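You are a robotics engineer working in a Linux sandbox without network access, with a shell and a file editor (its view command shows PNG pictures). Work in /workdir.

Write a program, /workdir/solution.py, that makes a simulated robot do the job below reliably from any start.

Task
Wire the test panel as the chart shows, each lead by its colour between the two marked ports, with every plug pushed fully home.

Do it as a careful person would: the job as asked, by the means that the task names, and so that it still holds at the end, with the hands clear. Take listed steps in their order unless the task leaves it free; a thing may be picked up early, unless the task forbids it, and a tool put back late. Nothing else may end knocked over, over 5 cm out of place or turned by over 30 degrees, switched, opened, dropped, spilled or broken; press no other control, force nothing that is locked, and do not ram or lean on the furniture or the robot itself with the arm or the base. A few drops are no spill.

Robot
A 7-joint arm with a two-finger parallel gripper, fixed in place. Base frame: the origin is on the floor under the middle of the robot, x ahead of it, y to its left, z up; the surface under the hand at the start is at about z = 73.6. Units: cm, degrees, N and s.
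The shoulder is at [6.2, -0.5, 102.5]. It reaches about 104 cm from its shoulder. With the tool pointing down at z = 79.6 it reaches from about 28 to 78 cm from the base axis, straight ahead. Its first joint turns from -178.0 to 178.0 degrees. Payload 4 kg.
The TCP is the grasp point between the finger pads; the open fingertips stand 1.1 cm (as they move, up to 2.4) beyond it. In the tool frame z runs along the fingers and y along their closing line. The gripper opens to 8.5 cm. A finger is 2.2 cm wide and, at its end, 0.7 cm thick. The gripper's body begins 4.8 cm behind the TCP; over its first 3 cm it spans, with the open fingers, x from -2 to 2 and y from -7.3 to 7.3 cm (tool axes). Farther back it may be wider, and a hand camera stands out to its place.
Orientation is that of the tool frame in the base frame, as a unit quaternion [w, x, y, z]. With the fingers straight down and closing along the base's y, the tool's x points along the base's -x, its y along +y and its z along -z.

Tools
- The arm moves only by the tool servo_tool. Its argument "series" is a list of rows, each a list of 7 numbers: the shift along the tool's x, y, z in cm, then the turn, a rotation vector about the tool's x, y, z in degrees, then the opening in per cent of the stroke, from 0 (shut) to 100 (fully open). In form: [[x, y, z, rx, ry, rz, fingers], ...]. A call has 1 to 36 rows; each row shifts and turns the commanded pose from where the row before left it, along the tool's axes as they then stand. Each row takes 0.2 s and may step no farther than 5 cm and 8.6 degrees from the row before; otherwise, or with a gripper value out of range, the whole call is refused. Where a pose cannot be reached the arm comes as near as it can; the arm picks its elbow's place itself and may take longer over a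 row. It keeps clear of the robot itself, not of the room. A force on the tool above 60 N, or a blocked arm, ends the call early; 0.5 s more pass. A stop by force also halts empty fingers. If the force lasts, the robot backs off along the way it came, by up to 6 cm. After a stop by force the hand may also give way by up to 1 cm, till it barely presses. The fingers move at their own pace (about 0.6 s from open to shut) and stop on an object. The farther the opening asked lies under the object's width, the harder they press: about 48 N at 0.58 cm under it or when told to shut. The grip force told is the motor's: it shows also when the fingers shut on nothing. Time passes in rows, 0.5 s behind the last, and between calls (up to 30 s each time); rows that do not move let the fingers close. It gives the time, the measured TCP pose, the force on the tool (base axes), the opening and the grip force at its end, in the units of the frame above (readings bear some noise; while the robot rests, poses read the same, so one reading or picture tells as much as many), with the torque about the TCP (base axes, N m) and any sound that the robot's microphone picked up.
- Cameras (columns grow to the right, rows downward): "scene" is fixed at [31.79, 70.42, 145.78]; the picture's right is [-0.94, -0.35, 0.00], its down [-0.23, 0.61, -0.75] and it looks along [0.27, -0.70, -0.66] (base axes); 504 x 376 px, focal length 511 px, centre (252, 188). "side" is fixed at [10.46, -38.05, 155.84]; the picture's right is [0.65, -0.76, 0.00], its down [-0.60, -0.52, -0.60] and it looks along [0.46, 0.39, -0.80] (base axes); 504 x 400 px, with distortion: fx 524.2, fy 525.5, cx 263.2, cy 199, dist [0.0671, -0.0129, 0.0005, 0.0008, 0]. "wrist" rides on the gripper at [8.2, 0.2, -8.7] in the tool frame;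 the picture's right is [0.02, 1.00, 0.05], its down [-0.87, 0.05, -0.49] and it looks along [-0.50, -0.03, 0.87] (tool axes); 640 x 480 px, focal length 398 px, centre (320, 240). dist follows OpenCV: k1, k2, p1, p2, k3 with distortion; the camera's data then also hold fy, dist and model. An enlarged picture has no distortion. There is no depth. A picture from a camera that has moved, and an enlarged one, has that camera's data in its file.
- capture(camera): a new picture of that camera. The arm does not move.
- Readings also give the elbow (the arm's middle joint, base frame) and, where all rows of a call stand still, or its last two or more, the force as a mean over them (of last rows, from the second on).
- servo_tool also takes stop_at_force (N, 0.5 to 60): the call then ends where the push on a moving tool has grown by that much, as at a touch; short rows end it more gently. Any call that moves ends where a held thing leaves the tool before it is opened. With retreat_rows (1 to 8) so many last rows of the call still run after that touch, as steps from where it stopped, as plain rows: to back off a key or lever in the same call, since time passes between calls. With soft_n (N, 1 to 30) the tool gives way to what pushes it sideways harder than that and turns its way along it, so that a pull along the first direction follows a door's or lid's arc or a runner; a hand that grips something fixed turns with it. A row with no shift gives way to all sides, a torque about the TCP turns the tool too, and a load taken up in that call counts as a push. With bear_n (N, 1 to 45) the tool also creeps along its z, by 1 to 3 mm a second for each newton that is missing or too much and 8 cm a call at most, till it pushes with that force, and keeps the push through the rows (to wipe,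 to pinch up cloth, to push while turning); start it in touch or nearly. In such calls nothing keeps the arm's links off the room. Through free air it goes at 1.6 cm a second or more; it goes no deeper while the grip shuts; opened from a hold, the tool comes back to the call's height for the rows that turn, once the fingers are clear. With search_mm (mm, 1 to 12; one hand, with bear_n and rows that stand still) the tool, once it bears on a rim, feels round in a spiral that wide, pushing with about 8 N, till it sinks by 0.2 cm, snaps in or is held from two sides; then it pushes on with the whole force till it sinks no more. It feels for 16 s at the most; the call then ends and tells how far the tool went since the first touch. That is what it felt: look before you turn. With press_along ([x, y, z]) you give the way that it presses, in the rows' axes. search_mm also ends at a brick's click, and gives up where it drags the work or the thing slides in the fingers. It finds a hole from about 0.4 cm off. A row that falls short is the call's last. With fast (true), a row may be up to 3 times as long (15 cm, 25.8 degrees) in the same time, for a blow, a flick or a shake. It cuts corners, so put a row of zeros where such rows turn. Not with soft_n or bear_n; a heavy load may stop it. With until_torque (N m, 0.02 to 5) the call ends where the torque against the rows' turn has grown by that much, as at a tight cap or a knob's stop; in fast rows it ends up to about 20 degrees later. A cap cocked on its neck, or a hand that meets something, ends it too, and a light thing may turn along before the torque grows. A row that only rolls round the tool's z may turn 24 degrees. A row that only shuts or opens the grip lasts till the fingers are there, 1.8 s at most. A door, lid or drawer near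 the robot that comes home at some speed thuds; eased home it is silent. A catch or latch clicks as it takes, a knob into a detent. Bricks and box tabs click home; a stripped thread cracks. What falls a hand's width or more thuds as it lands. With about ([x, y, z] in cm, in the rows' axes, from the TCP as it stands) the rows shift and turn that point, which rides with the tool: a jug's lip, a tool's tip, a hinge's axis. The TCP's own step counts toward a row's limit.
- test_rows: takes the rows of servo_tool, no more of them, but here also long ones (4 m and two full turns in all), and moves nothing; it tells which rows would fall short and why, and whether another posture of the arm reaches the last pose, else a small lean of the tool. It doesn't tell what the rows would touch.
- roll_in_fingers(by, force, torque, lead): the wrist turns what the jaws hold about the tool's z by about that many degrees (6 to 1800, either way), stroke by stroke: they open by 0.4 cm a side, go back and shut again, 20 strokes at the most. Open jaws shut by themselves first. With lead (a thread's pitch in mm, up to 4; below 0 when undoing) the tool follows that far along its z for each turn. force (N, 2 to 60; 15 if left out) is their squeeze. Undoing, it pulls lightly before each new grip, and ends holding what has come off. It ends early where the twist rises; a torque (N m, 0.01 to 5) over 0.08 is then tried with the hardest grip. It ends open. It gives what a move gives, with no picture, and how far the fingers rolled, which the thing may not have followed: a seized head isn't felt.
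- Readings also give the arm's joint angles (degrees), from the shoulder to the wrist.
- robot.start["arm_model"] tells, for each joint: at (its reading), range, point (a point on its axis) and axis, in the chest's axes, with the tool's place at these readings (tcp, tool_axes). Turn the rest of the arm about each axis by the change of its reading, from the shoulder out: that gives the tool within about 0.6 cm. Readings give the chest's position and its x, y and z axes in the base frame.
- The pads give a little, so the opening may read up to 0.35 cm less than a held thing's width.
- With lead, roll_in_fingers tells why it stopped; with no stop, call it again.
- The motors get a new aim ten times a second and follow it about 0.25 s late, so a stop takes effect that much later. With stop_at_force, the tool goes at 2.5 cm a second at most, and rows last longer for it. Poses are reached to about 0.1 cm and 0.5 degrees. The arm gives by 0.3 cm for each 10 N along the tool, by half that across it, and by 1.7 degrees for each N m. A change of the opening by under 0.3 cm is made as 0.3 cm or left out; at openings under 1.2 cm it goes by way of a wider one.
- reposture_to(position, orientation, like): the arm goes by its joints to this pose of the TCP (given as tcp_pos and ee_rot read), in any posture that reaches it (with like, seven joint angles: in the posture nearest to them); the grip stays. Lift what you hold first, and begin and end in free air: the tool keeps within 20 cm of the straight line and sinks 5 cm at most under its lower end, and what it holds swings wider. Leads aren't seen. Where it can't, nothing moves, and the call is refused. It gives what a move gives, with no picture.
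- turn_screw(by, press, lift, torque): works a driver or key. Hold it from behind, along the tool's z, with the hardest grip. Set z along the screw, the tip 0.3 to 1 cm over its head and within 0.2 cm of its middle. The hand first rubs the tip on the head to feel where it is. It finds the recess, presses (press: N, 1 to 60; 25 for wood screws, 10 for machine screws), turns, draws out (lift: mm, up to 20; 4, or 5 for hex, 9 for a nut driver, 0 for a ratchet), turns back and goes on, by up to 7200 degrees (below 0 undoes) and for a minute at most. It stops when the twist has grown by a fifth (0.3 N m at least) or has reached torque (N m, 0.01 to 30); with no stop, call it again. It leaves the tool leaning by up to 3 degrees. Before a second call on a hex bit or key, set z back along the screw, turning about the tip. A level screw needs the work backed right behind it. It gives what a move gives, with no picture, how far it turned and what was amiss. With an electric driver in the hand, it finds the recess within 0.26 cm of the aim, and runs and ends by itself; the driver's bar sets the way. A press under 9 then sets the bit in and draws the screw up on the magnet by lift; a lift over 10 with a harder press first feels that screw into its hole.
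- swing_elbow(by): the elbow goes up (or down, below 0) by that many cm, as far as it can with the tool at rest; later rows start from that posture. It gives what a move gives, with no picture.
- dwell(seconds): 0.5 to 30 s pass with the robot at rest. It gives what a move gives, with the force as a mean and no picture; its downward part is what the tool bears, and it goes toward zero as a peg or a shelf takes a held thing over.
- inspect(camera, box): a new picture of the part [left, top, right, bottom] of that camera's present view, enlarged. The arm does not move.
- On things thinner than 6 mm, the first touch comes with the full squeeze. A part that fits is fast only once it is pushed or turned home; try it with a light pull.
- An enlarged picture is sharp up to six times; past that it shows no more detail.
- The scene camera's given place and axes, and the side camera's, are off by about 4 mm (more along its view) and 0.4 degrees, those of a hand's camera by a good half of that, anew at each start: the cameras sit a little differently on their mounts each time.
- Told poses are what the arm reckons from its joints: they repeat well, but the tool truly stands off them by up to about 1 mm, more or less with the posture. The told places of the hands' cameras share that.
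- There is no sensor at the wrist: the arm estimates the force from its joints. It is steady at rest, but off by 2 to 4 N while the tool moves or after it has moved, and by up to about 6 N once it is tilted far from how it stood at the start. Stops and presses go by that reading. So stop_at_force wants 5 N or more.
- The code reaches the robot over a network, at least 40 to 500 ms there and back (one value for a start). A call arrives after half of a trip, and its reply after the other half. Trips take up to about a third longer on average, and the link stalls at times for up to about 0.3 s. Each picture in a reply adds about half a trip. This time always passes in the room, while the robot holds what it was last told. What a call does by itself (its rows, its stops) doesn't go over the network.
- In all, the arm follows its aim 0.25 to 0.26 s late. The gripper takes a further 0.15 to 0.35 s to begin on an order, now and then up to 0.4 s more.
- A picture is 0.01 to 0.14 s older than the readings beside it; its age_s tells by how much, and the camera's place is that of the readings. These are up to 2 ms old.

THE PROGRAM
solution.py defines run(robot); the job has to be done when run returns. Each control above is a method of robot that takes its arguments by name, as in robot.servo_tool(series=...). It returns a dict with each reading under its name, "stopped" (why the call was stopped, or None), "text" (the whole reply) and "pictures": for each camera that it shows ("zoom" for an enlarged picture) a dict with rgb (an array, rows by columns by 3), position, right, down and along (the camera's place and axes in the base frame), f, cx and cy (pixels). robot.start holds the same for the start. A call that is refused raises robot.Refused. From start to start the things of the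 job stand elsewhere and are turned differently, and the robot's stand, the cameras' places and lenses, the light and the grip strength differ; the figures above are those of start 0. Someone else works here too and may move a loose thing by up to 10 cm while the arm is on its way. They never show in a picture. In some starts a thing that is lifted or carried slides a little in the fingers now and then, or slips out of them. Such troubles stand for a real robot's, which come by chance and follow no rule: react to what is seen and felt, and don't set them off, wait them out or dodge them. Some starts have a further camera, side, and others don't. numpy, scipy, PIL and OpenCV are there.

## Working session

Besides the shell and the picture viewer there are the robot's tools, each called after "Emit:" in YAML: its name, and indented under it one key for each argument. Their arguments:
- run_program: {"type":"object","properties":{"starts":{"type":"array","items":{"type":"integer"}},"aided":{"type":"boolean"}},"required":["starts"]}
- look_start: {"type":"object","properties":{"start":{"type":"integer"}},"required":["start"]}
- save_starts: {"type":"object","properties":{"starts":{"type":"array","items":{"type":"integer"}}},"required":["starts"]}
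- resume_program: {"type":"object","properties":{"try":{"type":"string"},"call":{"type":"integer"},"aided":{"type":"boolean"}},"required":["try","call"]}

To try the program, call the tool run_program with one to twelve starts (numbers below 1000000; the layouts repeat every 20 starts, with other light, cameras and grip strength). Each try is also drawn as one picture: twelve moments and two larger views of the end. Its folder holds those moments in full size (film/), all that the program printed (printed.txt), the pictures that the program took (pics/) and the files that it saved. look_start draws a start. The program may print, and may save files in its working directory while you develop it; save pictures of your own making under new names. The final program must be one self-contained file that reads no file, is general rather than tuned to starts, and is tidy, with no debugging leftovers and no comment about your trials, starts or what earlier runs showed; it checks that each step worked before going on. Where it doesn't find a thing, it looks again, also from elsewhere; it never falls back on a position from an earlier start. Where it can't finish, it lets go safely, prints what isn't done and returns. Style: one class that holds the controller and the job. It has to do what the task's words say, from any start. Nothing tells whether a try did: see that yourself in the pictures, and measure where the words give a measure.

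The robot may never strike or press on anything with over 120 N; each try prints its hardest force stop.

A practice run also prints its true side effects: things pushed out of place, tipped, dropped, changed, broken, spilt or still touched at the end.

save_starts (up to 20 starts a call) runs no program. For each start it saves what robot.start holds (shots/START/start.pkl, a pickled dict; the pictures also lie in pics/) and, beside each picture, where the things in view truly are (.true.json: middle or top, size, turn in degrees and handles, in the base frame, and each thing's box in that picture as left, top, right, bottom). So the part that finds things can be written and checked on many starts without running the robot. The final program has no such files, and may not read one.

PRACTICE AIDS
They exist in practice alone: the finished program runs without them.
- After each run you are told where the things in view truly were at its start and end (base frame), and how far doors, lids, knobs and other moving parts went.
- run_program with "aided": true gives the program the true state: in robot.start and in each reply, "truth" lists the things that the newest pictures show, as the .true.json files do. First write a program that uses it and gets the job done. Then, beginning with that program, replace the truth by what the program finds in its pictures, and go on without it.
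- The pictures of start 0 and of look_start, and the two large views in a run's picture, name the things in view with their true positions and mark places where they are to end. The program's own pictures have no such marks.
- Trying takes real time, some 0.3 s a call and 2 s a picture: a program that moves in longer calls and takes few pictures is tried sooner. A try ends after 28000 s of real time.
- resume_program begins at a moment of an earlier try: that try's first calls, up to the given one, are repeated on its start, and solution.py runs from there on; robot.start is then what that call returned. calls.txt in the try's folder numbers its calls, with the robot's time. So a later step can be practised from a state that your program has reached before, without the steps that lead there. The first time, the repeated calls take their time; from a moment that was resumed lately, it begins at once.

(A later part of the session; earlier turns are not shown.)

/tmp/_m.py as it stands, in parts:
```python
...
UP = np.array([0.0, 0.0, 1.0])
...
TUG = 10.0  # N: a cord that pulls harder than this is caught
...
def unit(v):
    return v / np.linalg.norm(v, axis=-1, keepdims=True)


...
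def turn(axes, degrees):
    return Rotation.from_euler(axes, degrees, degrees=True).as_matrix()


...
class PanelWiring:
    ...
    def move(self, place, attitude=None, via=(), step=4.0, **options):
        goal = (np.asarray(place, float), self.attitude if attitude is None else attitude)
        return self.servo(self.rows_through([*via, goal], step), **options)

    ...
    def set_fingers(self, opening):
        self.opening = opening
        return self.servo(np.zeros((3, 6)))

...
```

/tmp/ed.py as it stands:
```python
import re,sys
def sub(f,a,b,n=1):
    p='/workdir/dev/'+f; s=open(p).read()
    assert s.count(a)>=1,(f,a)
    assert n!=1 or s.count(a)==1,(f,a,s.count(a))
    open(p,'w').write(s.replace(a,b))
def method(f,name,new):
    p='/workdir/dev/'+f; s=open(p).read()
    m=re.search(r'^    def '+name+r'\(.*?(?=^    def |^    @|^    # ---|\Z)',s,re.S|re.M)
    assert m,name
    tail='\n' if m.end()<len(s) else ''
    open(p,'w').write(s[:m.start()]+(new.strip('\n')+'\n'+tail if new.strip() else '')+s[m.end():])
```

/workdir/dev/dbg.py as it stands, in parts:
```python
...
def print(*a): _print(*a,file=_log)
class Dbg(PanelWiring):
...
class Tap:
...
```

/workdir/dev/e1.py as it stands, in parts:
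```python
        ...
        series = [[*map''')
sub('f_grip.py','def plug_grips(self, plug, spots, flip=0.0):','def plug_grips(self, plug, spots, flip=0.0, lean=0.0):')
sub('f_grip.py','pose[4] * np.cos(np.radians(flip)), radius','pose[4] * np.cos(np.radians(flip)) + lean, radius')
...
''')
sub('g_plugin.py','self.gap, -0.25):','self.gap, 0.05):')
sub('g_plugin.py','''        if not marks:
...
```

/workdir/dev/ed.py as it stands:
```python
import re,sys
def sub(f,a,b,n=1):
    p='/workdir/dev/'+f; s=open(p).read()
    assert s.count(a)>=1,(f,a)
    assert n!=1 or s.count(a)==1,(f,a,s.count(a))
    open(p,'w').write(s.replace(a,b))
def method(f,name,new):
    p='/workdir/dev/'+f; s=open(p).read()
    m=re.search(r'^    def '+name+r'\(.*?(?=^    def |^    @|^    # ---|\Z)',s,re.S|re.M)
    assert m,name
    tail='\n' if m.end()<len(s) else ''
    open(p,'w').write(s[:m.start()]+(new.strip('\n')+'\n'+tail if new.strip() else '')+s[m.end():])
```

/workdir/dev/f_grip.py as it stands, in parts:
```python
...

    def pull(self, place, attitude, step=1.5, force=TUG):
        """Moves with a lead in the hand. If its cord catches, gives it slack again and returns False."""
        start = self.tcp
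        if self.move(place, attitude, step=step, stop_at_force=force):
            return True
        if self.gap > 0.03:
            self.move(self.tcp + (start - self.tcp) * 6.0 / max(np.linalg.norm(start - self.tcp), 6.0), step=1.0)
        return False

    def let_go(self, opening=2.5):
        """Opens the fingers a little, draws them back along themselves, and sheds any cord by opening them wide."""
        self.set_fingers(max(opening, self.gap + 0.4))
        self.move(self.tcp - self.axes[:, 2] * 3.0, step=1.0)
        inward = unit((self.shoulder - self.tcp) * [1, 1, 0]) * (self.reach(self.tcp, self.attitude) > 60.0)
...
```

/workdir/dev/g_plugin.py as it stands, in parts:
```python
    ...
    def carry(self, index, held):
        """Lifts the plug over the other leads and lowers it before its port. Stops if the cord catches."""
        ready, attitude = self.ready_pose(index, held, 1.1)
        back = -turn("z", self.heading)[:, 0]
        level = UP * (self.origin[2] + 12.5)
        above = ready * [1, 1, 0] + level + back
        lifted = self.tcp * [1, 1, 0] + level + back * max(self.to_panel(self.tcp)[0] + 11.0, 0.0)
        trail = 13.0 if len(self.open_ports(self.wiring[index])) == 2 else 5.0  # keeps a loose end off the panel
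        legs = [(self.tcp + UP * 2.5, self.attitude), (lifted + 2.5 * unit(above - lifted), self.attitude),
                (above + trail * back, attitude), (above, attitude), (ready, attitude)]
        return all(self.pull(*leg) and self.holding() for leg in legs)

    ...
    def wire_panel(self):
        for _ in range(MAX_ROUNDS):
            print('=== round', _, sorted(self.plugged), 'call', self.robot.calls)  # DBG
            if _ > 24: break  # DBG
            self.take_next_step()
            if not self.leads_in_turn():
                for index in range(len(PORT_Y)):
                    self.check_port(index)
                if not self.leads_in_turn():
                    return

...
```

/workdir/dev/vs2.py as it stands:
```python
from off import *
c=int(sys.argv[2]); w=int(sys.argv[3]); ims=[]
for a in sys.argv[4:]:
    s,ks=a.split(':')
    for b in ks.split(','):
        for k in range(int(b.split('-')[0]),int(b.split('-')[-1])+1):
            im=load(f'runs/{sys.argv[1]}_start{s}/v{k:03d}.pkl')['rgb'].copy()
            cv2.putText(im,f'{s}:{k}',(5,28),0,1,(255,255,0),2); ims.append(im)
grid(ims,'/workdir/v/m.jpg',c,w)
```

```bash
cd /workdir && ./rd 029_start139 1 9,26; grep -h "^efforts\|^scan" runs/029_start139/log.txt | sed 's/array//g; s/  */ /g' | sed -n '13,16p;19,20p' | cut -c1-330; grep "^gap 1" runs/029_start139/log.txt | cut -c1-50;  ./py dev/vs2.py 029 4 400 139:13,19,23,29,41,64,80,85,92,100 130:13,43,53,56,62,76
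```

```text
 . t163.6 [52.61 5.22 82.71] [-48.2 0. 0.9] F [0.4 0.2 -0.1] gap 2.24 0.0 J [-16 42 -36 99 -148 -49 -82] 
 . t166.3 [52.51 5.16 77.38] [-47.6 -0. 0.8] F [0.8 0.7 0.4] gap 2.24 0.0 J [-13 47 -32 101 -144 -42 -86] 
 . t168.2 [52.64 5.25 75.69] [-47.6 -0.1 1.3] F [-0.1 0. 0.3] gap 2.24 0.1 J [-12 48 -30 102 -142 -40 -87] 
grip {'cost': 0.32555108928247706, 'place': array([52.59 , 5.236, 75.689]), 'attitude': array([-47.843, 0. , 0.897]), 'opening': 2.235450329582623, 'point': array([52.608, 5.215, 73.938]), 'width': 1.
 . t170.3 [52.67 5.34 75.87] [-46.8 -0.3 1.7] F [-1.3 1.1 4.3] gap 1.24 84.3 J [-12 48 -30 102 -142 -40 -87] 
 . t172.0 [52.68 5.28 78.24] [-47.5 -0.1 1.3] F [-0.1 0.4 -0.6] gap 1.24 85.1 J [-13 46 -32 101 -144 -43 -85] 
 . t176.0 [53.67 7.49 85.72] [-46.9 -0.4 1.7] F [-1.4 0.4 -1.2] gap 1.24 84.8 J [-13 40 -36 95 -150 -54 -82] 
 . t182.0 [56.08 19.6 85.71] [-23.3 0.2 3.7] F [-0.3 -0.5 0.4] gap 1.21 84.9 J [0 46 -40 85 -144 -59 -73] stopped in row 9: the force on the tool changed by as much a 
 . t184.1 [54.88 13.79 85.79] [-23.4 0.1 4.1] F [-1.4 0.7 -0.5] gap 1.21 84.8 J [-7 43 -41 92 -143 -55 -70] 
FAIL 1.21 None
 . t184.9 [54.88 13.79 85.74] [-23.4 0. 4. ] F [-1.2 0.8 -0.4] gap 1.21 85.0 J [-7 43 -41 92 -143 -55 -70] 
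 . t187.4 [54.86 13.74 81.19] [-23.3 -0.3 0.2] F [-0.7 0.4 0.2] gap 1.21 84.6 J [-7 49 -40 91 -143 -54 -69] 
 . t190.3 [54.88 13.79 76.04] [-23. -0.2 0. ] F [-1.2 0. 5.9] gap 1.21 84.9 J [-5 54 -36 92 -140 -48 -71] 
 . t192.6 [54.87 13.79 76.04] [-22.8 -0.3 0.1] F [-0.2 0.2 -0.2] gap 2.48 0.0 J [-5 54 -36 92 -140 -48 -71] 
 . t193.9 [54.86 13.84 78.89] [-23.3 -0.1 -0.1] F [0.5 1.9 1. ] gap 2.48 0.0 J [-6 51 -38 92 -142 -51 -69] 
 . t197.7 [54.88 13.75 86.67] [-23.3 -0. -0.2] F [-0.1 0.7 0.6] gap 2.48 0.1 J [-9 45 -43 88 -147 -61 -65] 
 . t199.6 [54.87 13.77 86.68] [-23.3 0.1 -0.2] F [-0.1 0.9 0.5] gap 8.48 0.0 J [-9 45 -43 88 -147 -61 -65] 
 . t201.2 [65.74 27.69 88.16] [-7.3 -0.4 12. ] F [-0.7 -0.4 0.1] gap 8.48 0.1 J [11 54 -40 63 -136 -67 -59] 
scan [('black', ([-9. , -5.6]), 327, 1.0), ('red', ([-18.4, 5.2]), 176, 1.0), ('red', ([-18.6, 10.7]), 160, 1.0), ('blue', ([-33.5, -16.7]), 165, 0.99), ('blue', ([-30.7, -19.4]), 143, 0.97), ('black', ([-3.6, 16. ]), 126, 0.93)]
efforts [2.41, 2.43, 3.8, 5.15, 2.01, 2.15]
scan [('red', ([-18.4, 5.2]), 176, 1.0), ('black', ([-9. , -5.7]), 327, 1.0), ('red', ([-18.6, 10.7]), 160, 1.0), ('blue', ([-30.3, -12.7]), 164, 1.0), ('blue', ([-33.5, -15.7]), 164, 1.0), ('black', ([-3.6, 16. ]), 125, 0.98)]
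efforts [2.4, 2.44, 3.8, 5.15, 1.8, 1.8]
scan [('red', ([-18.7, 10.7]), 160, 1.0), ('red', ([-18.4, 5.2]), 176, 1.0), ('black', ([-3.7, 15.9]), 126, 0.97), ('black', ([-9.1, -5.6]), 326, 0.89)]
efforts [2.44, 2.4, 5.15, 4.4]
gap 1 white 0.205 0.13 -0.015303719185558506 None
gap 1 white 0.034 1.0 0.004272280029130826 None
gap 1 white 0.027 0.97 -0.011403210312991519 None
```

View /workdir/v/m.jpg

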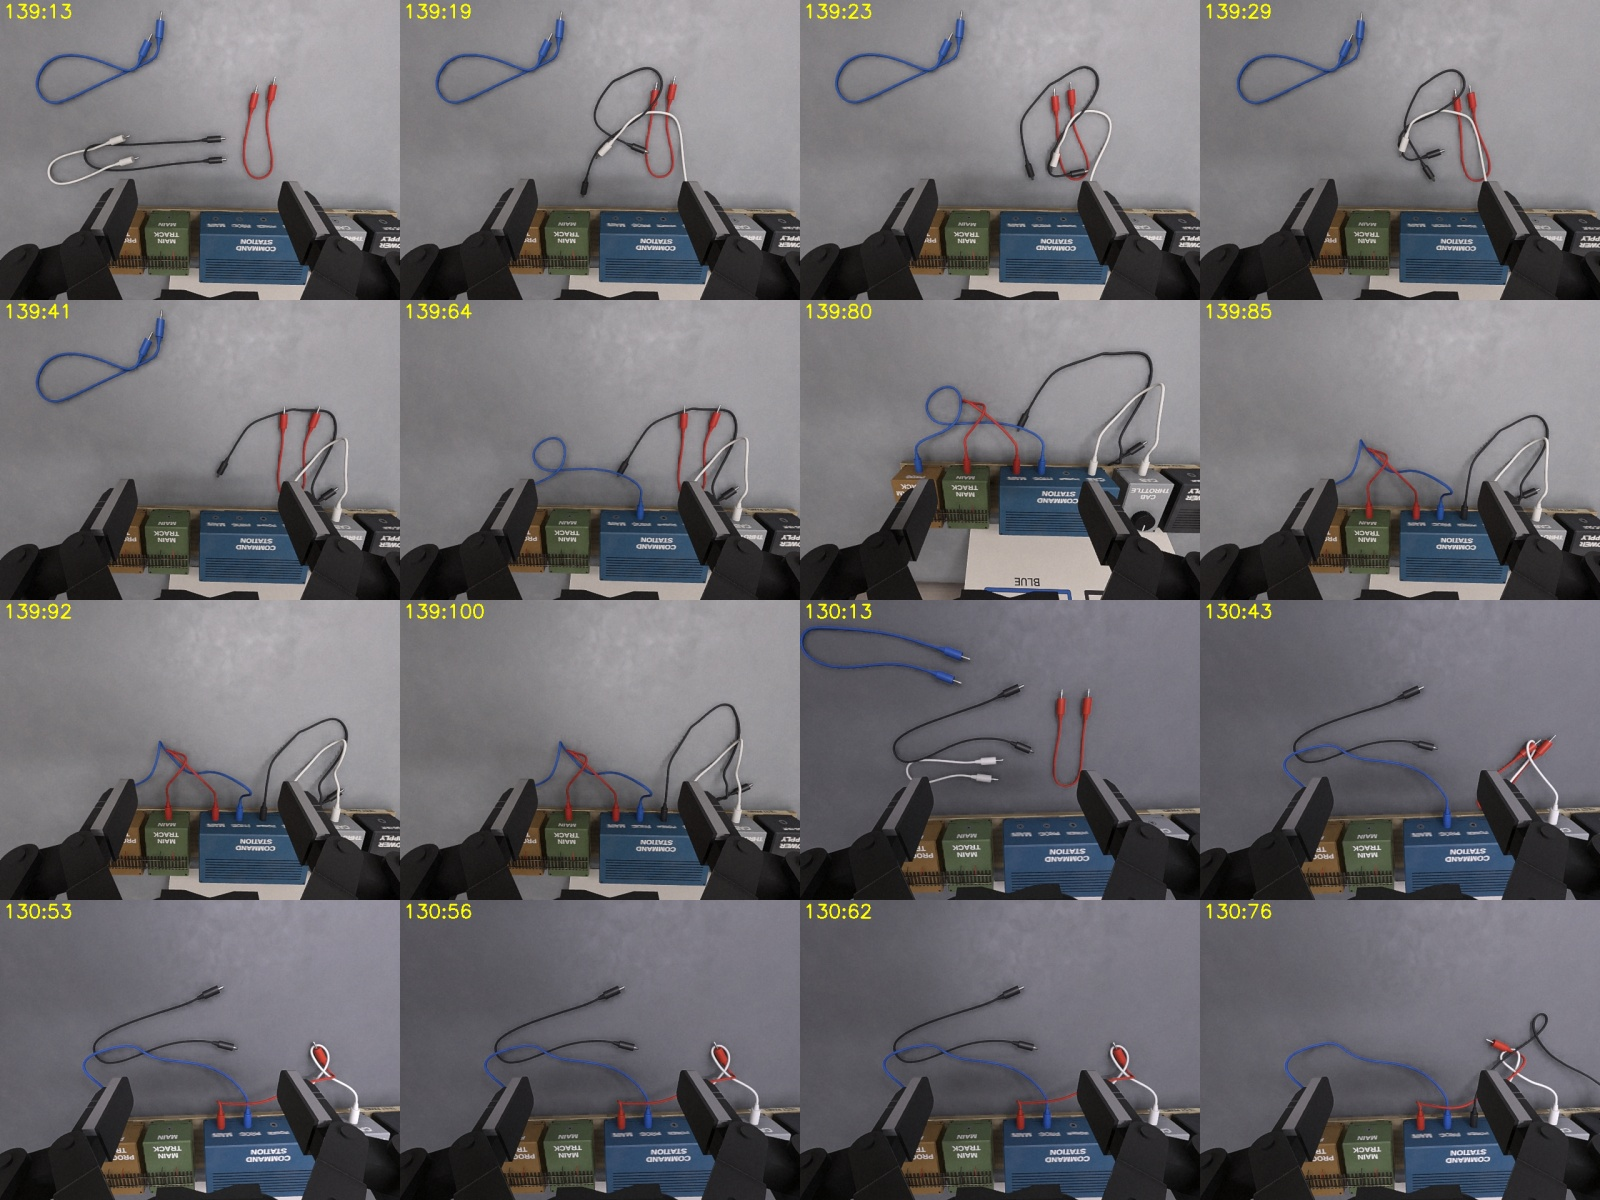

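```bash
cd /workdir && cat > dev/t1.py <<'E'
from ed import *
method('f_grip.py','pull','''
    def pull(self, place, attitude, step=1.5, force=TUG):
        """Moves with a lead in the hand. If its cord catches, gives it slack and tries once more, gently."""
        start = self.tcp
        for pace, limit in ((step, force), (0.3, 5.0)):
            if self.move(place, attitude, step=pace, stop_at_force=limit):
                return True
            print('CAUGHT')  # DBG
            if self.gap < 0.03:
                break
            self.move(self.tcp + (start - self.tcp) * 6.0 / max(np.linalg.norm(start - self.tcp), 6.0), step=1.0)
        return False
''')
sub('g_plugin.py',"if _ > 24: break","if _ > 34: break")
E
./py dev/t1.py; ./mk full
cat > br3 <<'E'
#!/bin/sh
# only the unusual events
for d in "$@"; do printf "%s r%s: " ${d#runs/} $(grep -c '=== round' $d/log.txt); ./br $d | grep -o "CAUGHT\|TUG\|FAIL [0-9.-]*\|DRAW\|AGAIN\|UNFIT\|NOHELD[0-9]*\|NOPORT[0-9]*\|NEAR\|OVER\|OOR\|BLOCK\|HEARD:[a-z]*\|T!\|P([^)]*NO)\|max1[3-9]\|max[2-9][0-9]\|gap[0-9]=0\.[0-9]*/\(0\.[4-9]\|1\)[0-9.]*\|SLID[0-9]* \[[^]]*[0-9][0-9]\.[0-9 ]*\]\|G([1-9][^)]*)\|T([^)]*[1-9]\.[^)]*)\|END [^]]*\]\|Not done.*" | sed 's/END \[0, 1, 2, 3, 4, 5, 6, 7\]/END8/' | tr '\n' ' '; echo; done
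E
chmod +x br3; ./br3 runs/029_*
```

```text
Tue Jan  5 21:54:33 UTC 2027
029_start115 r12: END8 
029_start125 r9: END8 
029_start128 r9: END8 
029_start130 r13: G(1.3,0.1) G(1.9,0.3) END8 
029_start131 r12: END8 
029_start132 r11: END8 
029_start133 r8: END8 
029_start134 r9: END8 
029_start135 r10: END8 
029_start137 r11: SLID22 [-0.1  0.   0.1 13.6] UNFIT FAIL 1.25 END8 
029_start138 r9: END8 
029_start139 r17: FAIL 1.21 gap1=0.03/1.0 DRAW DRAW G(1.3,0.0) END8 
```

Emit:
run_program:
  starts: [140,141,142,143,144,145,146,147,148,149,150,159]

```text
start 140: the program ran to its end; ended at 979 s after 366 calls; force stops 0; side effects: none; picture: runs/030_start140/film.png
truly, at the start (base frame, cm): black patch lead middle [57.7, -6.9, 74.1]; black patch plug middle [51.8, 5.1, 74.3], turned 10.0 degrees; black patch plug middle [58.7, 5.1, 74.3], turned -20.0 degrees; white patch lead middle [54.5, -16.1, 74.0]; white patch plug middle [52.7, -6.0, 74.3], turned -166.0 degrees; white patch plug middle [61.5, -8.7, 74.3], turned 146.0 degrees; red patch lead middle [55.2, 14.8, 74.0]; red patch plug middle [46.8, 20.0, 74.3], turned -132.0 degrees; red patch plug middle [49.1, 21.6, 74.3], turned -131.0 degrees; blue patch lead middle [38.2, -9.6, 73.9]; blue patch plug middle [36.1, 6.1, 74.3], turned 172.0 degrees; blue patch plug middle [45.9, 1.9, 74.3], turned 173.0 degrees
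truly, at the end (base frame, cm): black patch lead middle [60.5, 25.8, 75.6]; black patch plug middle [67.5, 14.3, 77.8], turned -95.0 degrees; black patch plug middle [70.0, 38.0, 77.8], turned -96.0 degrees; white patch lead middle [61.9, 22.2, 75.9]; white patch plug middle [68.3, 19.1, 77.8], turned 83.0 degrees; white patch plug middle [69.2, 28.6, 77.8], turned 84.0 degrees; red patch lead middle [59.2, 0.1, 76.7]; red patch plug middle [66.8, 4.7, 77.8], turned 84.0 degrees; red patch plug middle [65.8, -4.7, 77.8], turned -96.0 degrees; blue patch lead middle [57.0, -5.7, 76.1]; blue patch plug middle [64.9, -14.1, 77.8], turned 84.0 degrees; blue patch plug middle [67.3, 9.5, 77.8], turned 84.0 degrees; test panel middle [74.7, 11.2, 78.1], turned -96.0 degrees

start 141: the program ran to its end; ended at 870 s after 326 calls; force stops 0; side effects: none; picture: runs/030_start141/film.png
truly, at the start (base frame, cm): black patch lead middle [50.5, 14.7, 75.3]; black patch plug middle [45.4, 27.3, 75.5], turned -168.0 degrees; black patch plug middle [49.7, 28.4, 75.7], turned -159.0 degrees; white patch lead middle [61.8, 6.9, 75.2]; white patch plug middle [55.4, 14.0, 75.5], turned -150.0 degrees; white patch plug middle [59.0, 15.9, 75.6], turned -157.0 degrees; red patch lead middle [48.0, 26.2, 75.2]; red patch plug middle [41.3, 28.4, 75.5], turned -133.0 degrees; red patch plug middle [39.7, 31.3, 75.5], turned 49.0 degrees; blue patch lead middle [41.1, 1.3, 75.2]; blue patch plug middle [31.9, 9.7, 75.5], turned -151.0 degrees; blue patch plug middle [32.0, 13.1, 75.5], turned -135.0 degrees
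truly, at the end (base frame, cm): black patch lead middle [45.1, 48.8, 76.1]; black patch plug middle [57.8, 40.7, 78.7], turned 99.0 degrees; black patch plug middle [53.6, 62.1, 78.7], turned 101.0 degrees; white patch lead middle [48.5, 47.1, 77.3]; white patch plug middle [57.2, 45.1, 78.7], turned 101.0 degrees; white patch plug middle [55.5, 53.7, 78.7], turned 101.0 degrees; red patch lead middle [54.0, 25.7, 77.3]; red patch plug middle [59.8, 32.1, 78.7], turned 95.0 degrees; red patch plug middle [61.5, 23.5, 78.7], turned 101.0 degrees; blue patch lead middle [54.3, 22.3, 76.4]; blue patch plug middle [58.9, 36.4, 78.7], turned 101.0 degrees; blue patch plug middle [63.2, 15.0, 78.7], turned 102.0 degrees; test panel middle [65.0, 39.9, 79.0], turned -79.0 degrees

start 142: the program ran to its end; ended at 1010 s after 369 calls; force stops 0; side effects: none; picture: runs/030_start142/film.png
truly, at the start (base frame, cm): black patch lead middle [47.6, -2.5, 73.8]; black patch plug middle [46.2, 7.9, 74.2], turned 162.0 degrees; black patch plug middle [56.5, 11.2, 74.1], turned 147.0 degrees; white patch lead middle [58.0, -8.0, 73.9]; white patch plug middle [58.8, 2.2, 74.1], turned 173.0 degrees; white patch plug middle [63.7, -0.5, 74.1], turned 150.0 degrees; red patch lead middle [60.0, 20.0, 73.9]; red patch plug middle [50.5, 16.4, 74.2], turned -80.0 degrees; red patch plug middle [50.7, 21.6, 74.2], turned -91.0 degrees; blue patch lead middle [34.8, -10.8, 73.9]; blue patch plug middle [33.8, -5.6, 74.1], turned -98.0 degrees; blue patch plug middle [35.0, 4.6, 74.2], turned 160.0 degrees
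truly, at the end (base frame, cm): black patch lead middle [61.8, 33.7, 75.0]; black patch plug middle [69.4, 19.8, 77.7], turned 74.0 degrees; black patch plug middle [74.1, 43.2, 77.7], turned 79.0 degrees; white patch lead middle [65.2, 33.1, 75.7]; white patch plug middle [70.6, 24.5, 77.7], turned 78.0 degrees; white patch plug middle [72.5, 33.9, 77.7], turned 79.0 degrees; red patch lead middle [60.8, 5.9, 75.3]; red patch plug middle [67.8, 10.2, 77.7], turned 79.0 degrees; red patch plug middle [65.9, 0.8, 77.7], turned 79.0 degrees; blue patch lead middle [61.9, -1.2, 75.3]; blue patch plug middle [64.1, -8.5, 77.7], turned -112.0 degrees; blue patch plug middle [68.8, 15.0, 77.7], turned 76.0 degrees; test panel middle [76.4, 16.0, 78.0], turned -101.0 degrees

start 143: the program ran to its end; ended at 984 s after 324 calls; force stops 0; side effects: none; picture: runs/030_start143/film.png
truly, at the start (base frame, cm): black patch lead middle [60.7, 10.2, 75.2]; black patch plug middle [53.4, 21.8, 75.6], turned -157.0 degrees; black patch plug middle [57.1, 23.4, 75.6], turned -157.0 degrees; white patch lead middle [56.6, 6.8, 76.1]; white patch plug middle [51.2, 15.8, 75.6], turned 172.0 degrees; white patch plug middle [63.1, 15.3, 75.6], turned 161.0 degrees; red patch lead middle [48.3, 29.9, 75.8]; red patch plug middle [41.0, 21.9, 75.6], turned -61.0 degrees; red patch plug middle [39.9, 30.0, 75.6], turned -38.0 degrees; blue patch lead middle [38.4, 3.8, 75.4]; blue patch plug middle [34.3, 17.1, 75.6], turned -163.0 degrees; blue patch plug middle [39.6, 17.0, 75.6], turned 171.0 degrees; test panel middle [69.0, 37.0, 79.1], turned -79.0 degrees
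truly, at the end (base frame, cm): black patch lead middle [49.3, 46.0, 76.2]; black patch plug middle [61.8, 37.9, 78.8], turned 99.0 degrees; black patch plug middle [57.5, 59.7, 78.8], turned 101.0 degrees; white patch lead middle [52.2, 44.3, 77.6]; white patch plug middle [61.1, 42.3, 78.8], turned 99.0 degrees; white patch plug middle [59.4, 51.1, 78.9], turned 101.0 degrees; red patch lead middle [57.5, 22.4, 77.0]; red patch plug middle [63.7, 29.0, 78.8], turned 101.0 degrees; red patch plug middle [65.5, 20.3, 78.8], turned 101.0 degrees; blue patch lead middle [59.2, 17.1, 76.6]; blue patch plug middle [67.1, 11.6, 78.8], turned 101.0 degrees; blue patch plug middle [62.9, 33.4, 78.8], turned 100.0 degrees; test panel middle [69.1, 37.0, 79.1], turned -79.0 degrees

start 144: the program ran to its end; ended at 718 s after 301 calls; force stops 0; side effects: none; picture: runs/030_start144/film.png
truly, at the start (base frame, cm): black patch lead middle [43.2, -1.9, 73.7]; black patch plug middle [44.2, 11.9, 73.9], turned 166.0 degrees; black patch plug middle [48.1, 10.9, 73.9], turned 166.0 degrees; white patch lead middle [65.5, 4.2, 73.8]; white patch plug middle [59.8, 11.7, 74.0], turned -168.0 degrees; white patch plug middle [67.5, 14.8, 74.1], turned 172.0 degrees; red patch lead middle [56.0, 21.6, 73.9]; red patch plug middle [49.1, 15.9, 74.0], turned -52.0 degrees; red patch plug middle [45.5, 23.1, 74.1], turned -88.0 degrees; blue patch lead middle [50.0, -12.6, 73.7]; blue patch plug middle [42.9, 0.3, 73.9], turned -168.0 degrees; blue patch plug middle [50.5, -1.1, 73.9], turned 152.0 degrees
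truly, at the end (base frame, cm): black patch lead middle [54.3, 36.0, 74.8]; black patch plug middle [65.1, 48.9, 77.2], turned 97.0 degrees; black patch plug middle [67.9, 26.7, 77.2], turned 95.0 degrees; white patch lead middle [59.1, 34.9, 75.5]; white patch plug middle [67.5, 31.2, 77.2], turned 96.0 degrees; white patch plug middle [66.4, 40.1, 77.3], turned 97.0 degrees; red patch lead middle [64.3, 11.8, 75.1]; red patch plug middle [69.2, 17.7, 77.2], turned 97.0 degrees; red patch plug middle [70.3, 8.8, 77.3], turned 97.0 degrees; blue patch lead middle [65.1, 5.8, 75.2]; blue patch plug middle [71.4, 0.0, 77.3], turned 99.0 degrees; blue patch plug middle [68.6, 22.2, 77.2], turned 95.0 degrees; test panel middle [75.1, 25.3, 77.6], turned -83.0 degrees

start 145: the program ran to its end; ended at 900 s after 316 calls; force stops 0; side effects: none; picture: runs/030_start145/film.png
truly, at the start (base frame, cm): black patch lead middle [46.0, -16.4, 73.5]; black patch plug middle [44.3, -6.2, 73.8], turned -148.0 degrees; black patch plug middle [51.6, -1.7, 73.8], turned 167.0 degrees; white patch lead middle [49.8, -21.7, 73.5]; white patch plug middle [51.6, -11.7, 73.8], turned 153.0 degrees; white patch plug middle [54.6, -14.0, 73.8], turned 155.0 degrees; red patch lead middle [53.2, 2.9, 73.6]; red patch plug middle [46.8, 7.7, 73.8], turned -143.0 degrees; red patch plug middle [43.9, 6.8, 73.8], turned -124.0 degrees; blue patch lead middle [34.3, -9.7, 73.5]; blue patch plug middle [32.6, 0.8, 73.8], turned -148.0 degrees; blue patch plug middle [39.0, 4.2, 73.8], turned 119.0 degrees
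truly, at the end (base frame, cm): black patch lead middle [57.4, 24.6, 74.6]; black patch plug middle [65.2, 11.5, 77.3], turned 76.0 degrees; black patch plug middle [69.1, 35.1, 77.3], turned 79.0 degrees; white patch lead middle [59.2, 22.5, 75.7]; white patch plug middle [66.2, 16.2, 77.3], turned 80.0 degrees; white patch plug middle [67.8, 25.7, 77.3], turned 81.0 degrees; red patch lead middle [59.0, -3.9, 75.2]; red patch plug middle [63.8, 1.8, 77.3], turned 80.0 degrees; red patch plug middle [62.2, -7.7, 77.3], turned 81.0 degrees; blue patch lead middle [54.9, -7.4, 74.9]; blue patch plug middle [60.7, -17.0, 77.3], turned 76.0 degrees; blue patch plug middle [64.6, 6.6, 77.3], turned 78.0 degrees; test panel middle [72.2, 7.8, 77.6], turned -99.0 degrees

start 146: the program ran to its end; ended at 936 s after 362 calls; force stops 0; side effects: none; picture: runs/030_start146/film.png
truly, at the start (base frame, cm): black patch lead middle [51.1, -15.3, 74.7]; black patch plug middle [55.1, -2.1, 74.9], turned 152.0 degrees; black patch plug middle [58.7, -3.9, 74.9], turned 153.0 degrees; white patch lead middle [45.7, -14.9, 74.8]; white patch plug middle [41.9, -5.5, 74.9], turned -175.0 degrees; white patch plug middle [49.4, -5.5, 74.9], turned 180.0 degrees; red patch lead middle [52.6, 2.4, 75.2]; red patch plug middle [42.8, 3.5, 74.9], turned -122.0 degrees; red patch plug middle [44.5, 5.7, 74.9], turned -101.0 degrees; blue patch lead middle [33.6, -25.1, 74.6]; blue patch plug middle [30.4, -12.4, 74.9], turned -179.0 degrees; blue patch plug middle [32.1, -10.7, 74.9], turned -160.0 degrees; test panel middle [72.3, 2.8, 78.6], turned -102.0 degrees
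truly, at the end (base frame, cm): black patch lead middle [62.4, 20.2, 77.8]; black patch plug middle [70.8, 29.1, 78.3], turned -102.0 degrees; black patch plug middle [65.9, 6.6, 78.3], turned 76.0 degrees; white patch lead middle [59.4, 16.9, 76.1]; white patch plug middle [69.1, 20.2, 78.3], turned 77.0 degrees; white patch plug middle [67.1, 11.1, 78.3], turned 77.0 degrees; red patch lead middle [58.9, -8.4, 76.6]; red patch plug middle [64.1, -2.5, 78.3], turned 78.0 degrees; red patch plug middle [62.1, -11.6, 78.4], turned 79.0 degrees; blue patch lead middle [50.5, -7.5, 75.7]; blue patch plug middle [65.1, 2.0, 78.3], turned 77.0 degrees; blue patch plug middle [60.1, -20.5, 78.3], turned 77.0 degrees; test panel middle [72.4, 2.8, 78.6], turned -102.0 degrees

start 147: the program ran to its end; ended at 753 s after 299 calls; force stops 0; side effects: none; picture: runs/030_start147/film.png
truly, at the start (base frame, cm): black patch lead middle [53.4, -7.6, 73.8]; black patch plug middle [48.5, 7.9, 74.1], turned -165.0 degrees; black patch plug middle [54.8, 3.4, 74.1], turned -156.0 degrees; white patch lead middle [63.5, -11.6, 74.2]; white patch plug middle [64.1, -6.4, 74.1], turned 139.0 degrees; white patch plug middle [68.4, -0.5, 74.1], turned 162.0 degrees; red patch lead middle [52.6, 25.3, 74.2]; red patch plug middle [47.3, 16.9, 74.1], turned -52.0 degrees; red patch plug middle [44.8, 20.2, 74.1], turned -53.0 degrees; blue patch lead middle [46.0, -8.3, 73.8]; blue patch plug middle [39.4, 4.1, 74.1], turned 142.0 degrees; blue patch plug middle [43.7, 1.5, 74.1], turned -107.0 degrees
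truly, at the end (base frame, cm): black patch lead middle [55.3, 32.2, 75.0]; black patch plug middle [67.4, 22.3, 77.7], turned 91.0 degrees; black patch plug middle [64.0, 46.1, 77.7], turned 98.0 degrees; white patch lead middle [58.8, 30.1, 76.2]; white patch plug middle [66.9, 27.2, 77.7], turned 96.0 degrees; white patch plug middle [65.6, 36.7, 77.7], turned 98.0 degrees; red patch lead middle [66.0, 5.4, 76.3]; red patch plug middle [68.9, 12.7, 77.7], turned 98.0 degrees; red patch plug middle [70.3, 3.1, 77.7], turned 98.0 degrees; blue patch lead middle [65.7, 0.0, 74.9]; blue patch plug middle [71.6, -6.3, 77.7], turned 105.0 degrees; blue patch plug middle [68.3, 17.5, 77.7], turned 98.0 degrees; test panel middle [75.2, 20.9, 78.0], turned -82.0 degrees

start 148: the program ran to its end; ended at 951 s after 375 calls; force stops 0; side effects: none; picture: runs/030_start148/film.png
truly, at the start (base frame, cm): black patch lead middle [56.6, -35.4, 73.5]; black patch plug middle [50.2, -22.9, 73.7], turned -44.0 degrees; black patch plug middle [62.1, -23.6, 73.7], turned -134.0 degrees; white patch lead middle [57.9, -15.1, 73.5]; white patch plug middle [53.0, -6.6, 73.7], turned -166.0 degrees; white patch plug middle [57.1, -5.6, 73.7], turned -167.0 degrees; red patch lead middle [59.9, 4.0, 73.4]; red patch plug middle [50.4, 2.7, 73.7], turned -94.0 degrees; red patch plug middle [50.7, 4.2, 73.7], turned -88.0 degrees; blue patch lead middle [41.8, -24.6, 73.4]; blue patch plug middle [43.3, -14.0, 73.7], turned -180.0 degrees; blue patch plug middle [43.2, -9.2, 73.7], turned -166.0 degrees; test panel middle [80.4, 1.0, 77.5], turned -101.0 degrees
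truly, at the end (base frame, cm): black patch lead middle [64.3, 17.6, 74.5]; black patch plug middle [77.9, 27.8, 77.2], turned 78.0 degrees; black patch plug middle [73.6, 4.7, 77.2], turned 76.0 degrees; white patch lead middle [67.8, 14.4, 74.8]; white patch plug middle [76.4, 18.6, 77.2], turned -100.0 degrees; white patch plug middle [74.7, 9.3, 77.2], turned 79.0 degrees; red patch lead middle [64.7, -10.1, 75.4]; red patch plug middle [72.0, -4.7, 77.2], turned 79.0 degrees; red patch plug middle [70.3, -14.0, 77.2], turned 79.0 degrees; blue patch lead middle [62.2, -11.1, 75.2]; blue patch plug middle [68.6, -23.2, 77.2], turned 80.0 degrees; blue patch plug middle [72.9, 0.0, 77.2], turned 78.0 degrees; test panel middle [80.4, 1.0, 77.5], turned -101.0 degrees

start 149: the program ran to its end; ended at 764 s after 297 calls; force stops 0; side effects: none; picture: runs/030_start149/film.png
truly, at the start (base frame, cm): black patch lead middle [42.5, 1.5, 74.3]; black patch plug middle [43.2, 15.4, 74.6], turned 163.0 degrees; black patch plug middle [46.1, 12.6, 74.6], turned -150.0 degrees; white patch lead middle [63.7, 4.7, 74.4]; white patch plug middle [55.7, 8.8, 74.6], turned 38.0 degrees; white patch plug middle [59.8, 14.8, 74.6], turned -134.0 degrees; red patch lead middle [57.7, 26.7, 75.0]; red patch plug middle [48.4, 22.5, 74.6], turned -102.0 degrees; red patch plug middle [48.8, 30.6, 74.6], turned -85.0 degrees; blue patch lead middle [36.9, -2.5, 74.4]; blue patch plug middle [39.2, 11.0, 74.6], turned 167.0 degrees; blue patch plug middle [43.2, 10.4, 74.6], turned 168.0 degrees
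truly, at the end (base frame, cm): black patch lead middle [58.6, 34.4, 75.5]; black patch plug middle [71.5, 45.0, 78.1], turned 85.0 degrees; black patch plug middle [69.4, 21.8, 78.1], turned 82.0 degrees; white patch lead middle [62.8, 30.9, 76.7]; white patch plug middle [70.0, 26.5, 78.1], turned -89.0 degrees; white patch plug middle [70.9, 35.8, 78.1], turned 84.0 degrees; red patch lead middle [61.4, 8.5, 75.7]; red patch plug middle [67.9, 3.1, 78.1], turned 85.0 degrees; red patch plug middle [68.7, 12.4, 78.1], turned 84.0 degrees; blue patch lead middle [55.9, 5.8, 75.4]; blue patch plug middle [69.2, 17.1, 78.1], turned 84.0 degrees; blue patch plug middle [67.0, -6.1, 78.1], turned 85.0 degrees; test panel middle [76.4, 18.8, 78.4], turned -95.0 degrees

start 150: the program ran to its end; ended at 733 s after 302 calls; force stops 0; side effects: none; picture: runs/030_start150/film.png
truly, at the start (base frame, cm): black patch lead middle [52.6, -12.8, 74.2]; black patch plug middle [46.4, -0.1, 74.6], turned -164.0 degrees; black patch plug middle [56.6, 0.8, 74.6], turned 145.0 degrees; white patch lead middle [59.3, -15.7, 74.3]; white patch plug middle [58.4, -4.9, 74.6], turned -179.0 degrees; white patch plug middle [62.0, -7.8, 74.6], turned 166.0 degrees; red patch lead middle [59.5, 8.9, 74.6]; red patch plug middle [49.9, 8.3, 74.6], turned -100.0 degrees; red patch plug middle [50.3, 12.9, 74.6], turned -102.0 degrees; blue patch lead middle [36.8, -22.7, 74.2]; blue patch plug middle [39.4, -8.4, 74.6], turned 154.0 degrees; blue patch plug middle [42.8, -10.5, 74.6], turned 153.0 degrees
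truly, at the end (base frame, cm): black patch lead middle [61.6, 21.5, 75.4]; black patch plug middle [70.5, 8.8, 78.1], turned 82.0 degrees; black patch plug middle [72.7, 33.0, 78.2], turned 85.0 degrees; white patch lead middle [69.2, 20.8, 77.1]; white patch plug middle [72.0, 23.4, 78.2], turned -95.0 degrees; white patch plug middle [71.1, 13.7, 78.2], turned 84.0 degrees; red patch lead middle [61.6, -6.6, 76.7]; red patch plug middle [69.8, -1.1, 78.2], turned 84.0 degrees; red patch plug middle [68.9, -10.8, 78.2], turned 85.0 degrees; blue patch lead middle [59.6, -11.9, 76.1]; blue patch plug middle [68.0, -20.4, 78.2], turned 92.0 degrees; blue patch plug middle [70.2, 3.8, 78.2], turned 84.0 degrees; test panel middle [77.8, 5.6, 78.5], turned -95.0 degrees

start 159: the program ran to its end; ended at 1094 s after 439 calls; force stops 0; side effects: none; picture: runs/030_start159/film.png
truly, at the start (base frame, cm): black patch lead middle [53.3, -7.3, 73.6]; black patch plug middle [51.6, 6.3, 73.9], turned 177.0 degrees; black patch plug middle [55.6, 6.2, 73.9], turned 177.0 degrees; white patch lead middle [53.8, -19.5, 74.0]; white patch plug middle [49.7, -10.9, 73.9], turned -166.0 degrees; white patch plug middle [53.9, -10.1, 73.9], turned -170.0 degrees; red patch lead middle [54.1, 14.2, 73.6]; red patch plug middle [45.5, 13.7, 73.9], turned -107.0 degrees; red patch plug middle [44.5, 16.7, 74.0], turned -104.0 degrees; blue patch lead middle [38.2, -13.0, 73.6]; blue patch plug middle [34.9, -4.0, 73.9], turned -112.0 degrees; blue patch plug middle [33.0, -0.2, 73.9], turned -108.0 degrees; test panel middle [72.1, 11.0, 77.4], turned -97.0 degrees
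truly, at the end (base frame, cm): black patch lead middle [58.4, 25.7, 75.2]; black patch plug middle [65.8, 13.9, 77.0], turned -99.0 degrees; black patch plug middle [68.4, 35.4, 77.1], turned -97.0 degrees; white patch lead middle [60.3, 26.8, 77.0]; white patch plug middle [66.5, 18.3, 77.1], turned 80.0 degrees; white patch plug middle [67.5, 26.8, 77.1], turned 83.0 degrees; red patch lead middle [57.1, 1.9, 75.1]; red patch plug middle [63.9, -3.3, 77.1], turned 83.0 degrees; red patch plug middle [64.9, 5.2, 77.1], turned 83.0 degrees; blue patch lead middle [58.0, -1.5, 75.2]; blue patch plug middle [62.8, -11.8, 77.1], turned 82.0 degrees; blue patch plug middle [65.4, 9.6, 77.1], turned 82.0 degrees; test panel middle [72.2, 10.9, 77.4], turned -97.0 degrees
```

```bash
cd /workdir && ./br3 runs/030_*; ./py dev/clear.py runs/030_* | grep '('; grep -h "^gap" runs/029_*/log.txt runs/030_*/log.txt | awk '$5>0.4 {n[$3]++; s[$3]+=$4; if(!($3 in m)||$4>m[$3])m[$3]=$4; if(!($3 in q)||$5<q[$3])q[$3]=$5} END {for(c in n) print c,n[c],s[c]/n[c],"max",m[c],"minsupport",q[c]}'
```

```text
030_start140 r11: END8 
030_start141 r9: END8 
030_start142 r10: END8 
030_start143 r9: END8 
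030_start144 r8: END8 
030_start145 r9: END8 
030_start146 r11: END8 
030_start147 r8: END8 
030_start148 r10: END8 
030_start149 r8: END8 
030_start150 r9: END8 
030_start159 r13: DRAW G(1.3,0.1) G(1.0,0.0) OOR END8 
030_start148 p2:9N p1:8N p5:7N p6:6N p3:8N p0:5N(MOVED0.4) p4:10N p7:8N
red 96 -0.0584687 max -0.014 minsupport 0.89
white 96 -0.0422292 max 0.034 minsupport 0.89
black 99 -0.0588081 max 0.005 minsupport 0.59
blue 96 -0.0518854 max -0.018 minsupport 0.91
```

```bash
cd /workdir && ./br2 runs/030_start159; grep -B3 -A3 "reach" runs/030_start159/log.txt | sed 's/  */ /g' | cut -c1-220; ./py dev/vs2.py 030 4 400 159:19,24,46,55,62,69,72,75
```

```text
##### runs/030_start159
 survey 37 0.019 chart8
ok2 ok1 ok5 r3 c117 v30: s1 ex-red shift [4. 3.] 3
ok6 ok3 r6 c203 v47: s1 ex-black ok3 DRAW 84 shift [-3. -4.] 18 covered G(0.8,0.0)
r7 c224 v52: s1 ex-black shift [-6.  5.] 3 covered G(1.3,0.1)
r8 c241 v55: s1 ex-black shift [-1.  5.] 2 covered G(1.0,0.0)
r9 c282 v70: s1 ex-black OOR P(0 n5 max6) ok0
ok4 r11 c356 v86: s1 ex-blue shift [8. 1.] 9 G(0.5,0.1)
r12 c389 v97: POSTURE s1 ex-blue P(7 n5 max6) ok7
ALLOK
grip {'cost': 0.054432720138214055, 'place': array([57.824, 36.169, 76.416]), 'attitude': array([ 74.388, 0. , -20. ]), 'opening': 2.237688992973995, 'point': array([57.677, 35.642, 74.913]), 'width': 1.237688992973995} 
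 . t761.7 [57.88 36.17 76.46] [ 74.6 0.1 -19.5] F [0.9 1.3 2.6] gap 1.2 40.5 J [ 33 80 -44 25 -128 -99 24] 
 . t763.5 [57.84 36.14 78.88] [ 74.6 -0. -19.6] F [ 1.4 -0.3 -0.9] gap 1.2 41.1 J [ 33 79 -44 25 -128 -101 25] 
 . t766.3 [59.58 36. 83.64] [ 74.6 -0. -19.6] F [ 1.8 0.7 -0.6] gap 1.2 40.7 J [ 39 82 -42 2 -126 -112 37] ['out of reach, approached as far as the arm can: row 4 (row 4: joint 4 at its end (1 is at the shoulder); short 
 . t769.9 [59.38 36.54 85.84] [-6.8 -0.1 9.5] F [ 0.2 -0.2 -0.3] gap 1.2 41.0 J [ 20 56 -40 63 -136 -68 -68] 
 . t773.5 [64.29 35.99 85.82] [-7.1 -0.1 9.5] F [ 0.3 -0.2 0.2] gap 1.2 40.2 J [ 20 61 -40 52 -136 -72 -61] 
 . t777.1 [65.27 35.85 78.68] [-7.1 -0.1 9.5] F [1.6 1. 0.9] gap 1.2 40.9 J [ 20 67 -39 53 -134 -66 -63] 
```

View /workdir/v/m.jpg

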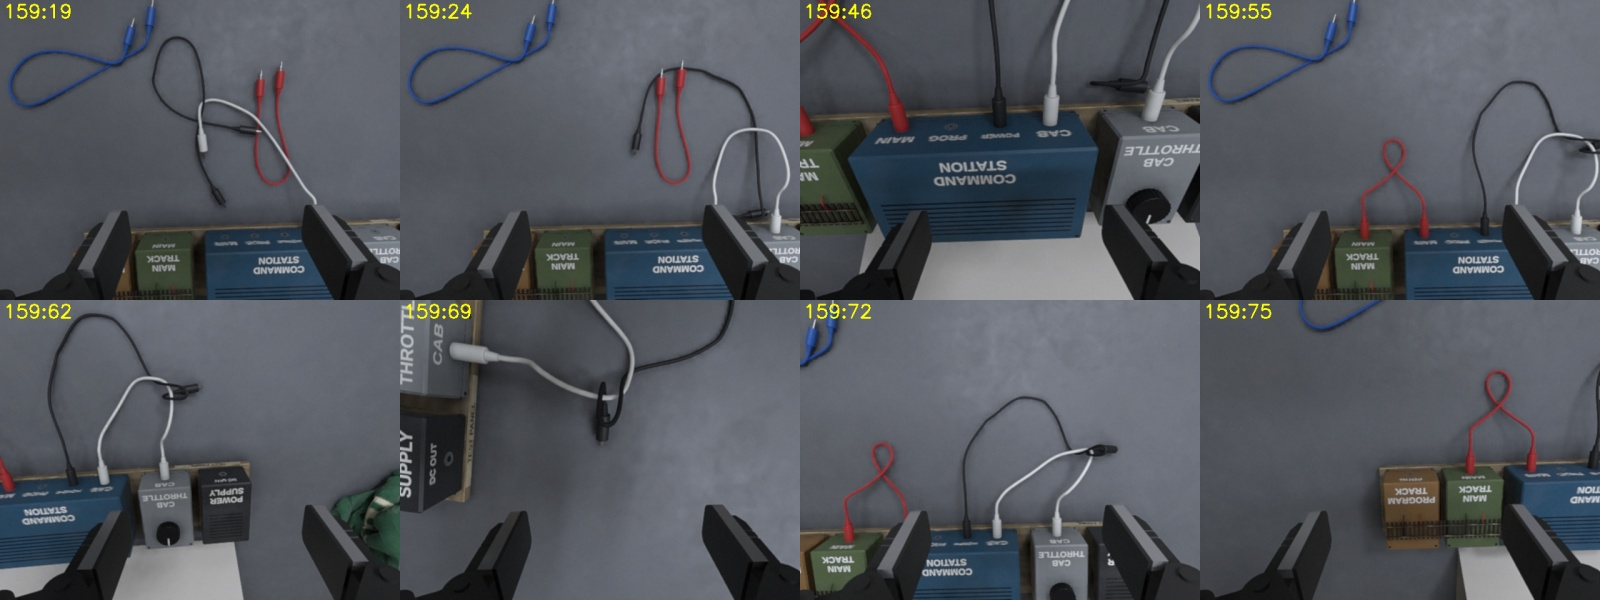

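```bash
cd /workdir && cat > dev/t1.py <<'E'
from ed import *
sub('g_plugin.py','''        legs = [(self.tcp + UP * 2.5, self.attitude), (lifted + 2.5 * unit(above - lifted), self.attitude),
''','''        legs = [(self.tcp + UP * 2.5, self.attitude), (lifted + 2.5 * unit(above - lifted), self.attitude * [1, 0, 0]),
''')
E
./py dev/t1.py; cat > dev/inj.py <<'E'
class Inj(Dbg):
    n = 0
    def carry(self, index, held):
        self.n += 1
        seed = int(abs(self.lens['rgb'].sum())) % 4
        ok = Dbg.carry(self, index, held)
        if ok and self.n in (1 + seed, 6 + seed):
            if self.n < 6: self.move(self.tcp + 6 * UP - turn('z', self.heading)[:, 0])
            print('DROP', self.wiring[index], index)
            self.set_fingers(2.5); self.move(self.tcp + 3 * UP); self.set_fingers(0.0)
            return False
        return ok
def run(robot):
    Inj(Tap(robot)).run()
E
./mk inj; sed -i 's/"CAUGHT/"DROP [a-z]* [0-9]\\|CAUGHT/' br3
```

```text
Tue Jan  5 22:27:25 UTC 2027
```

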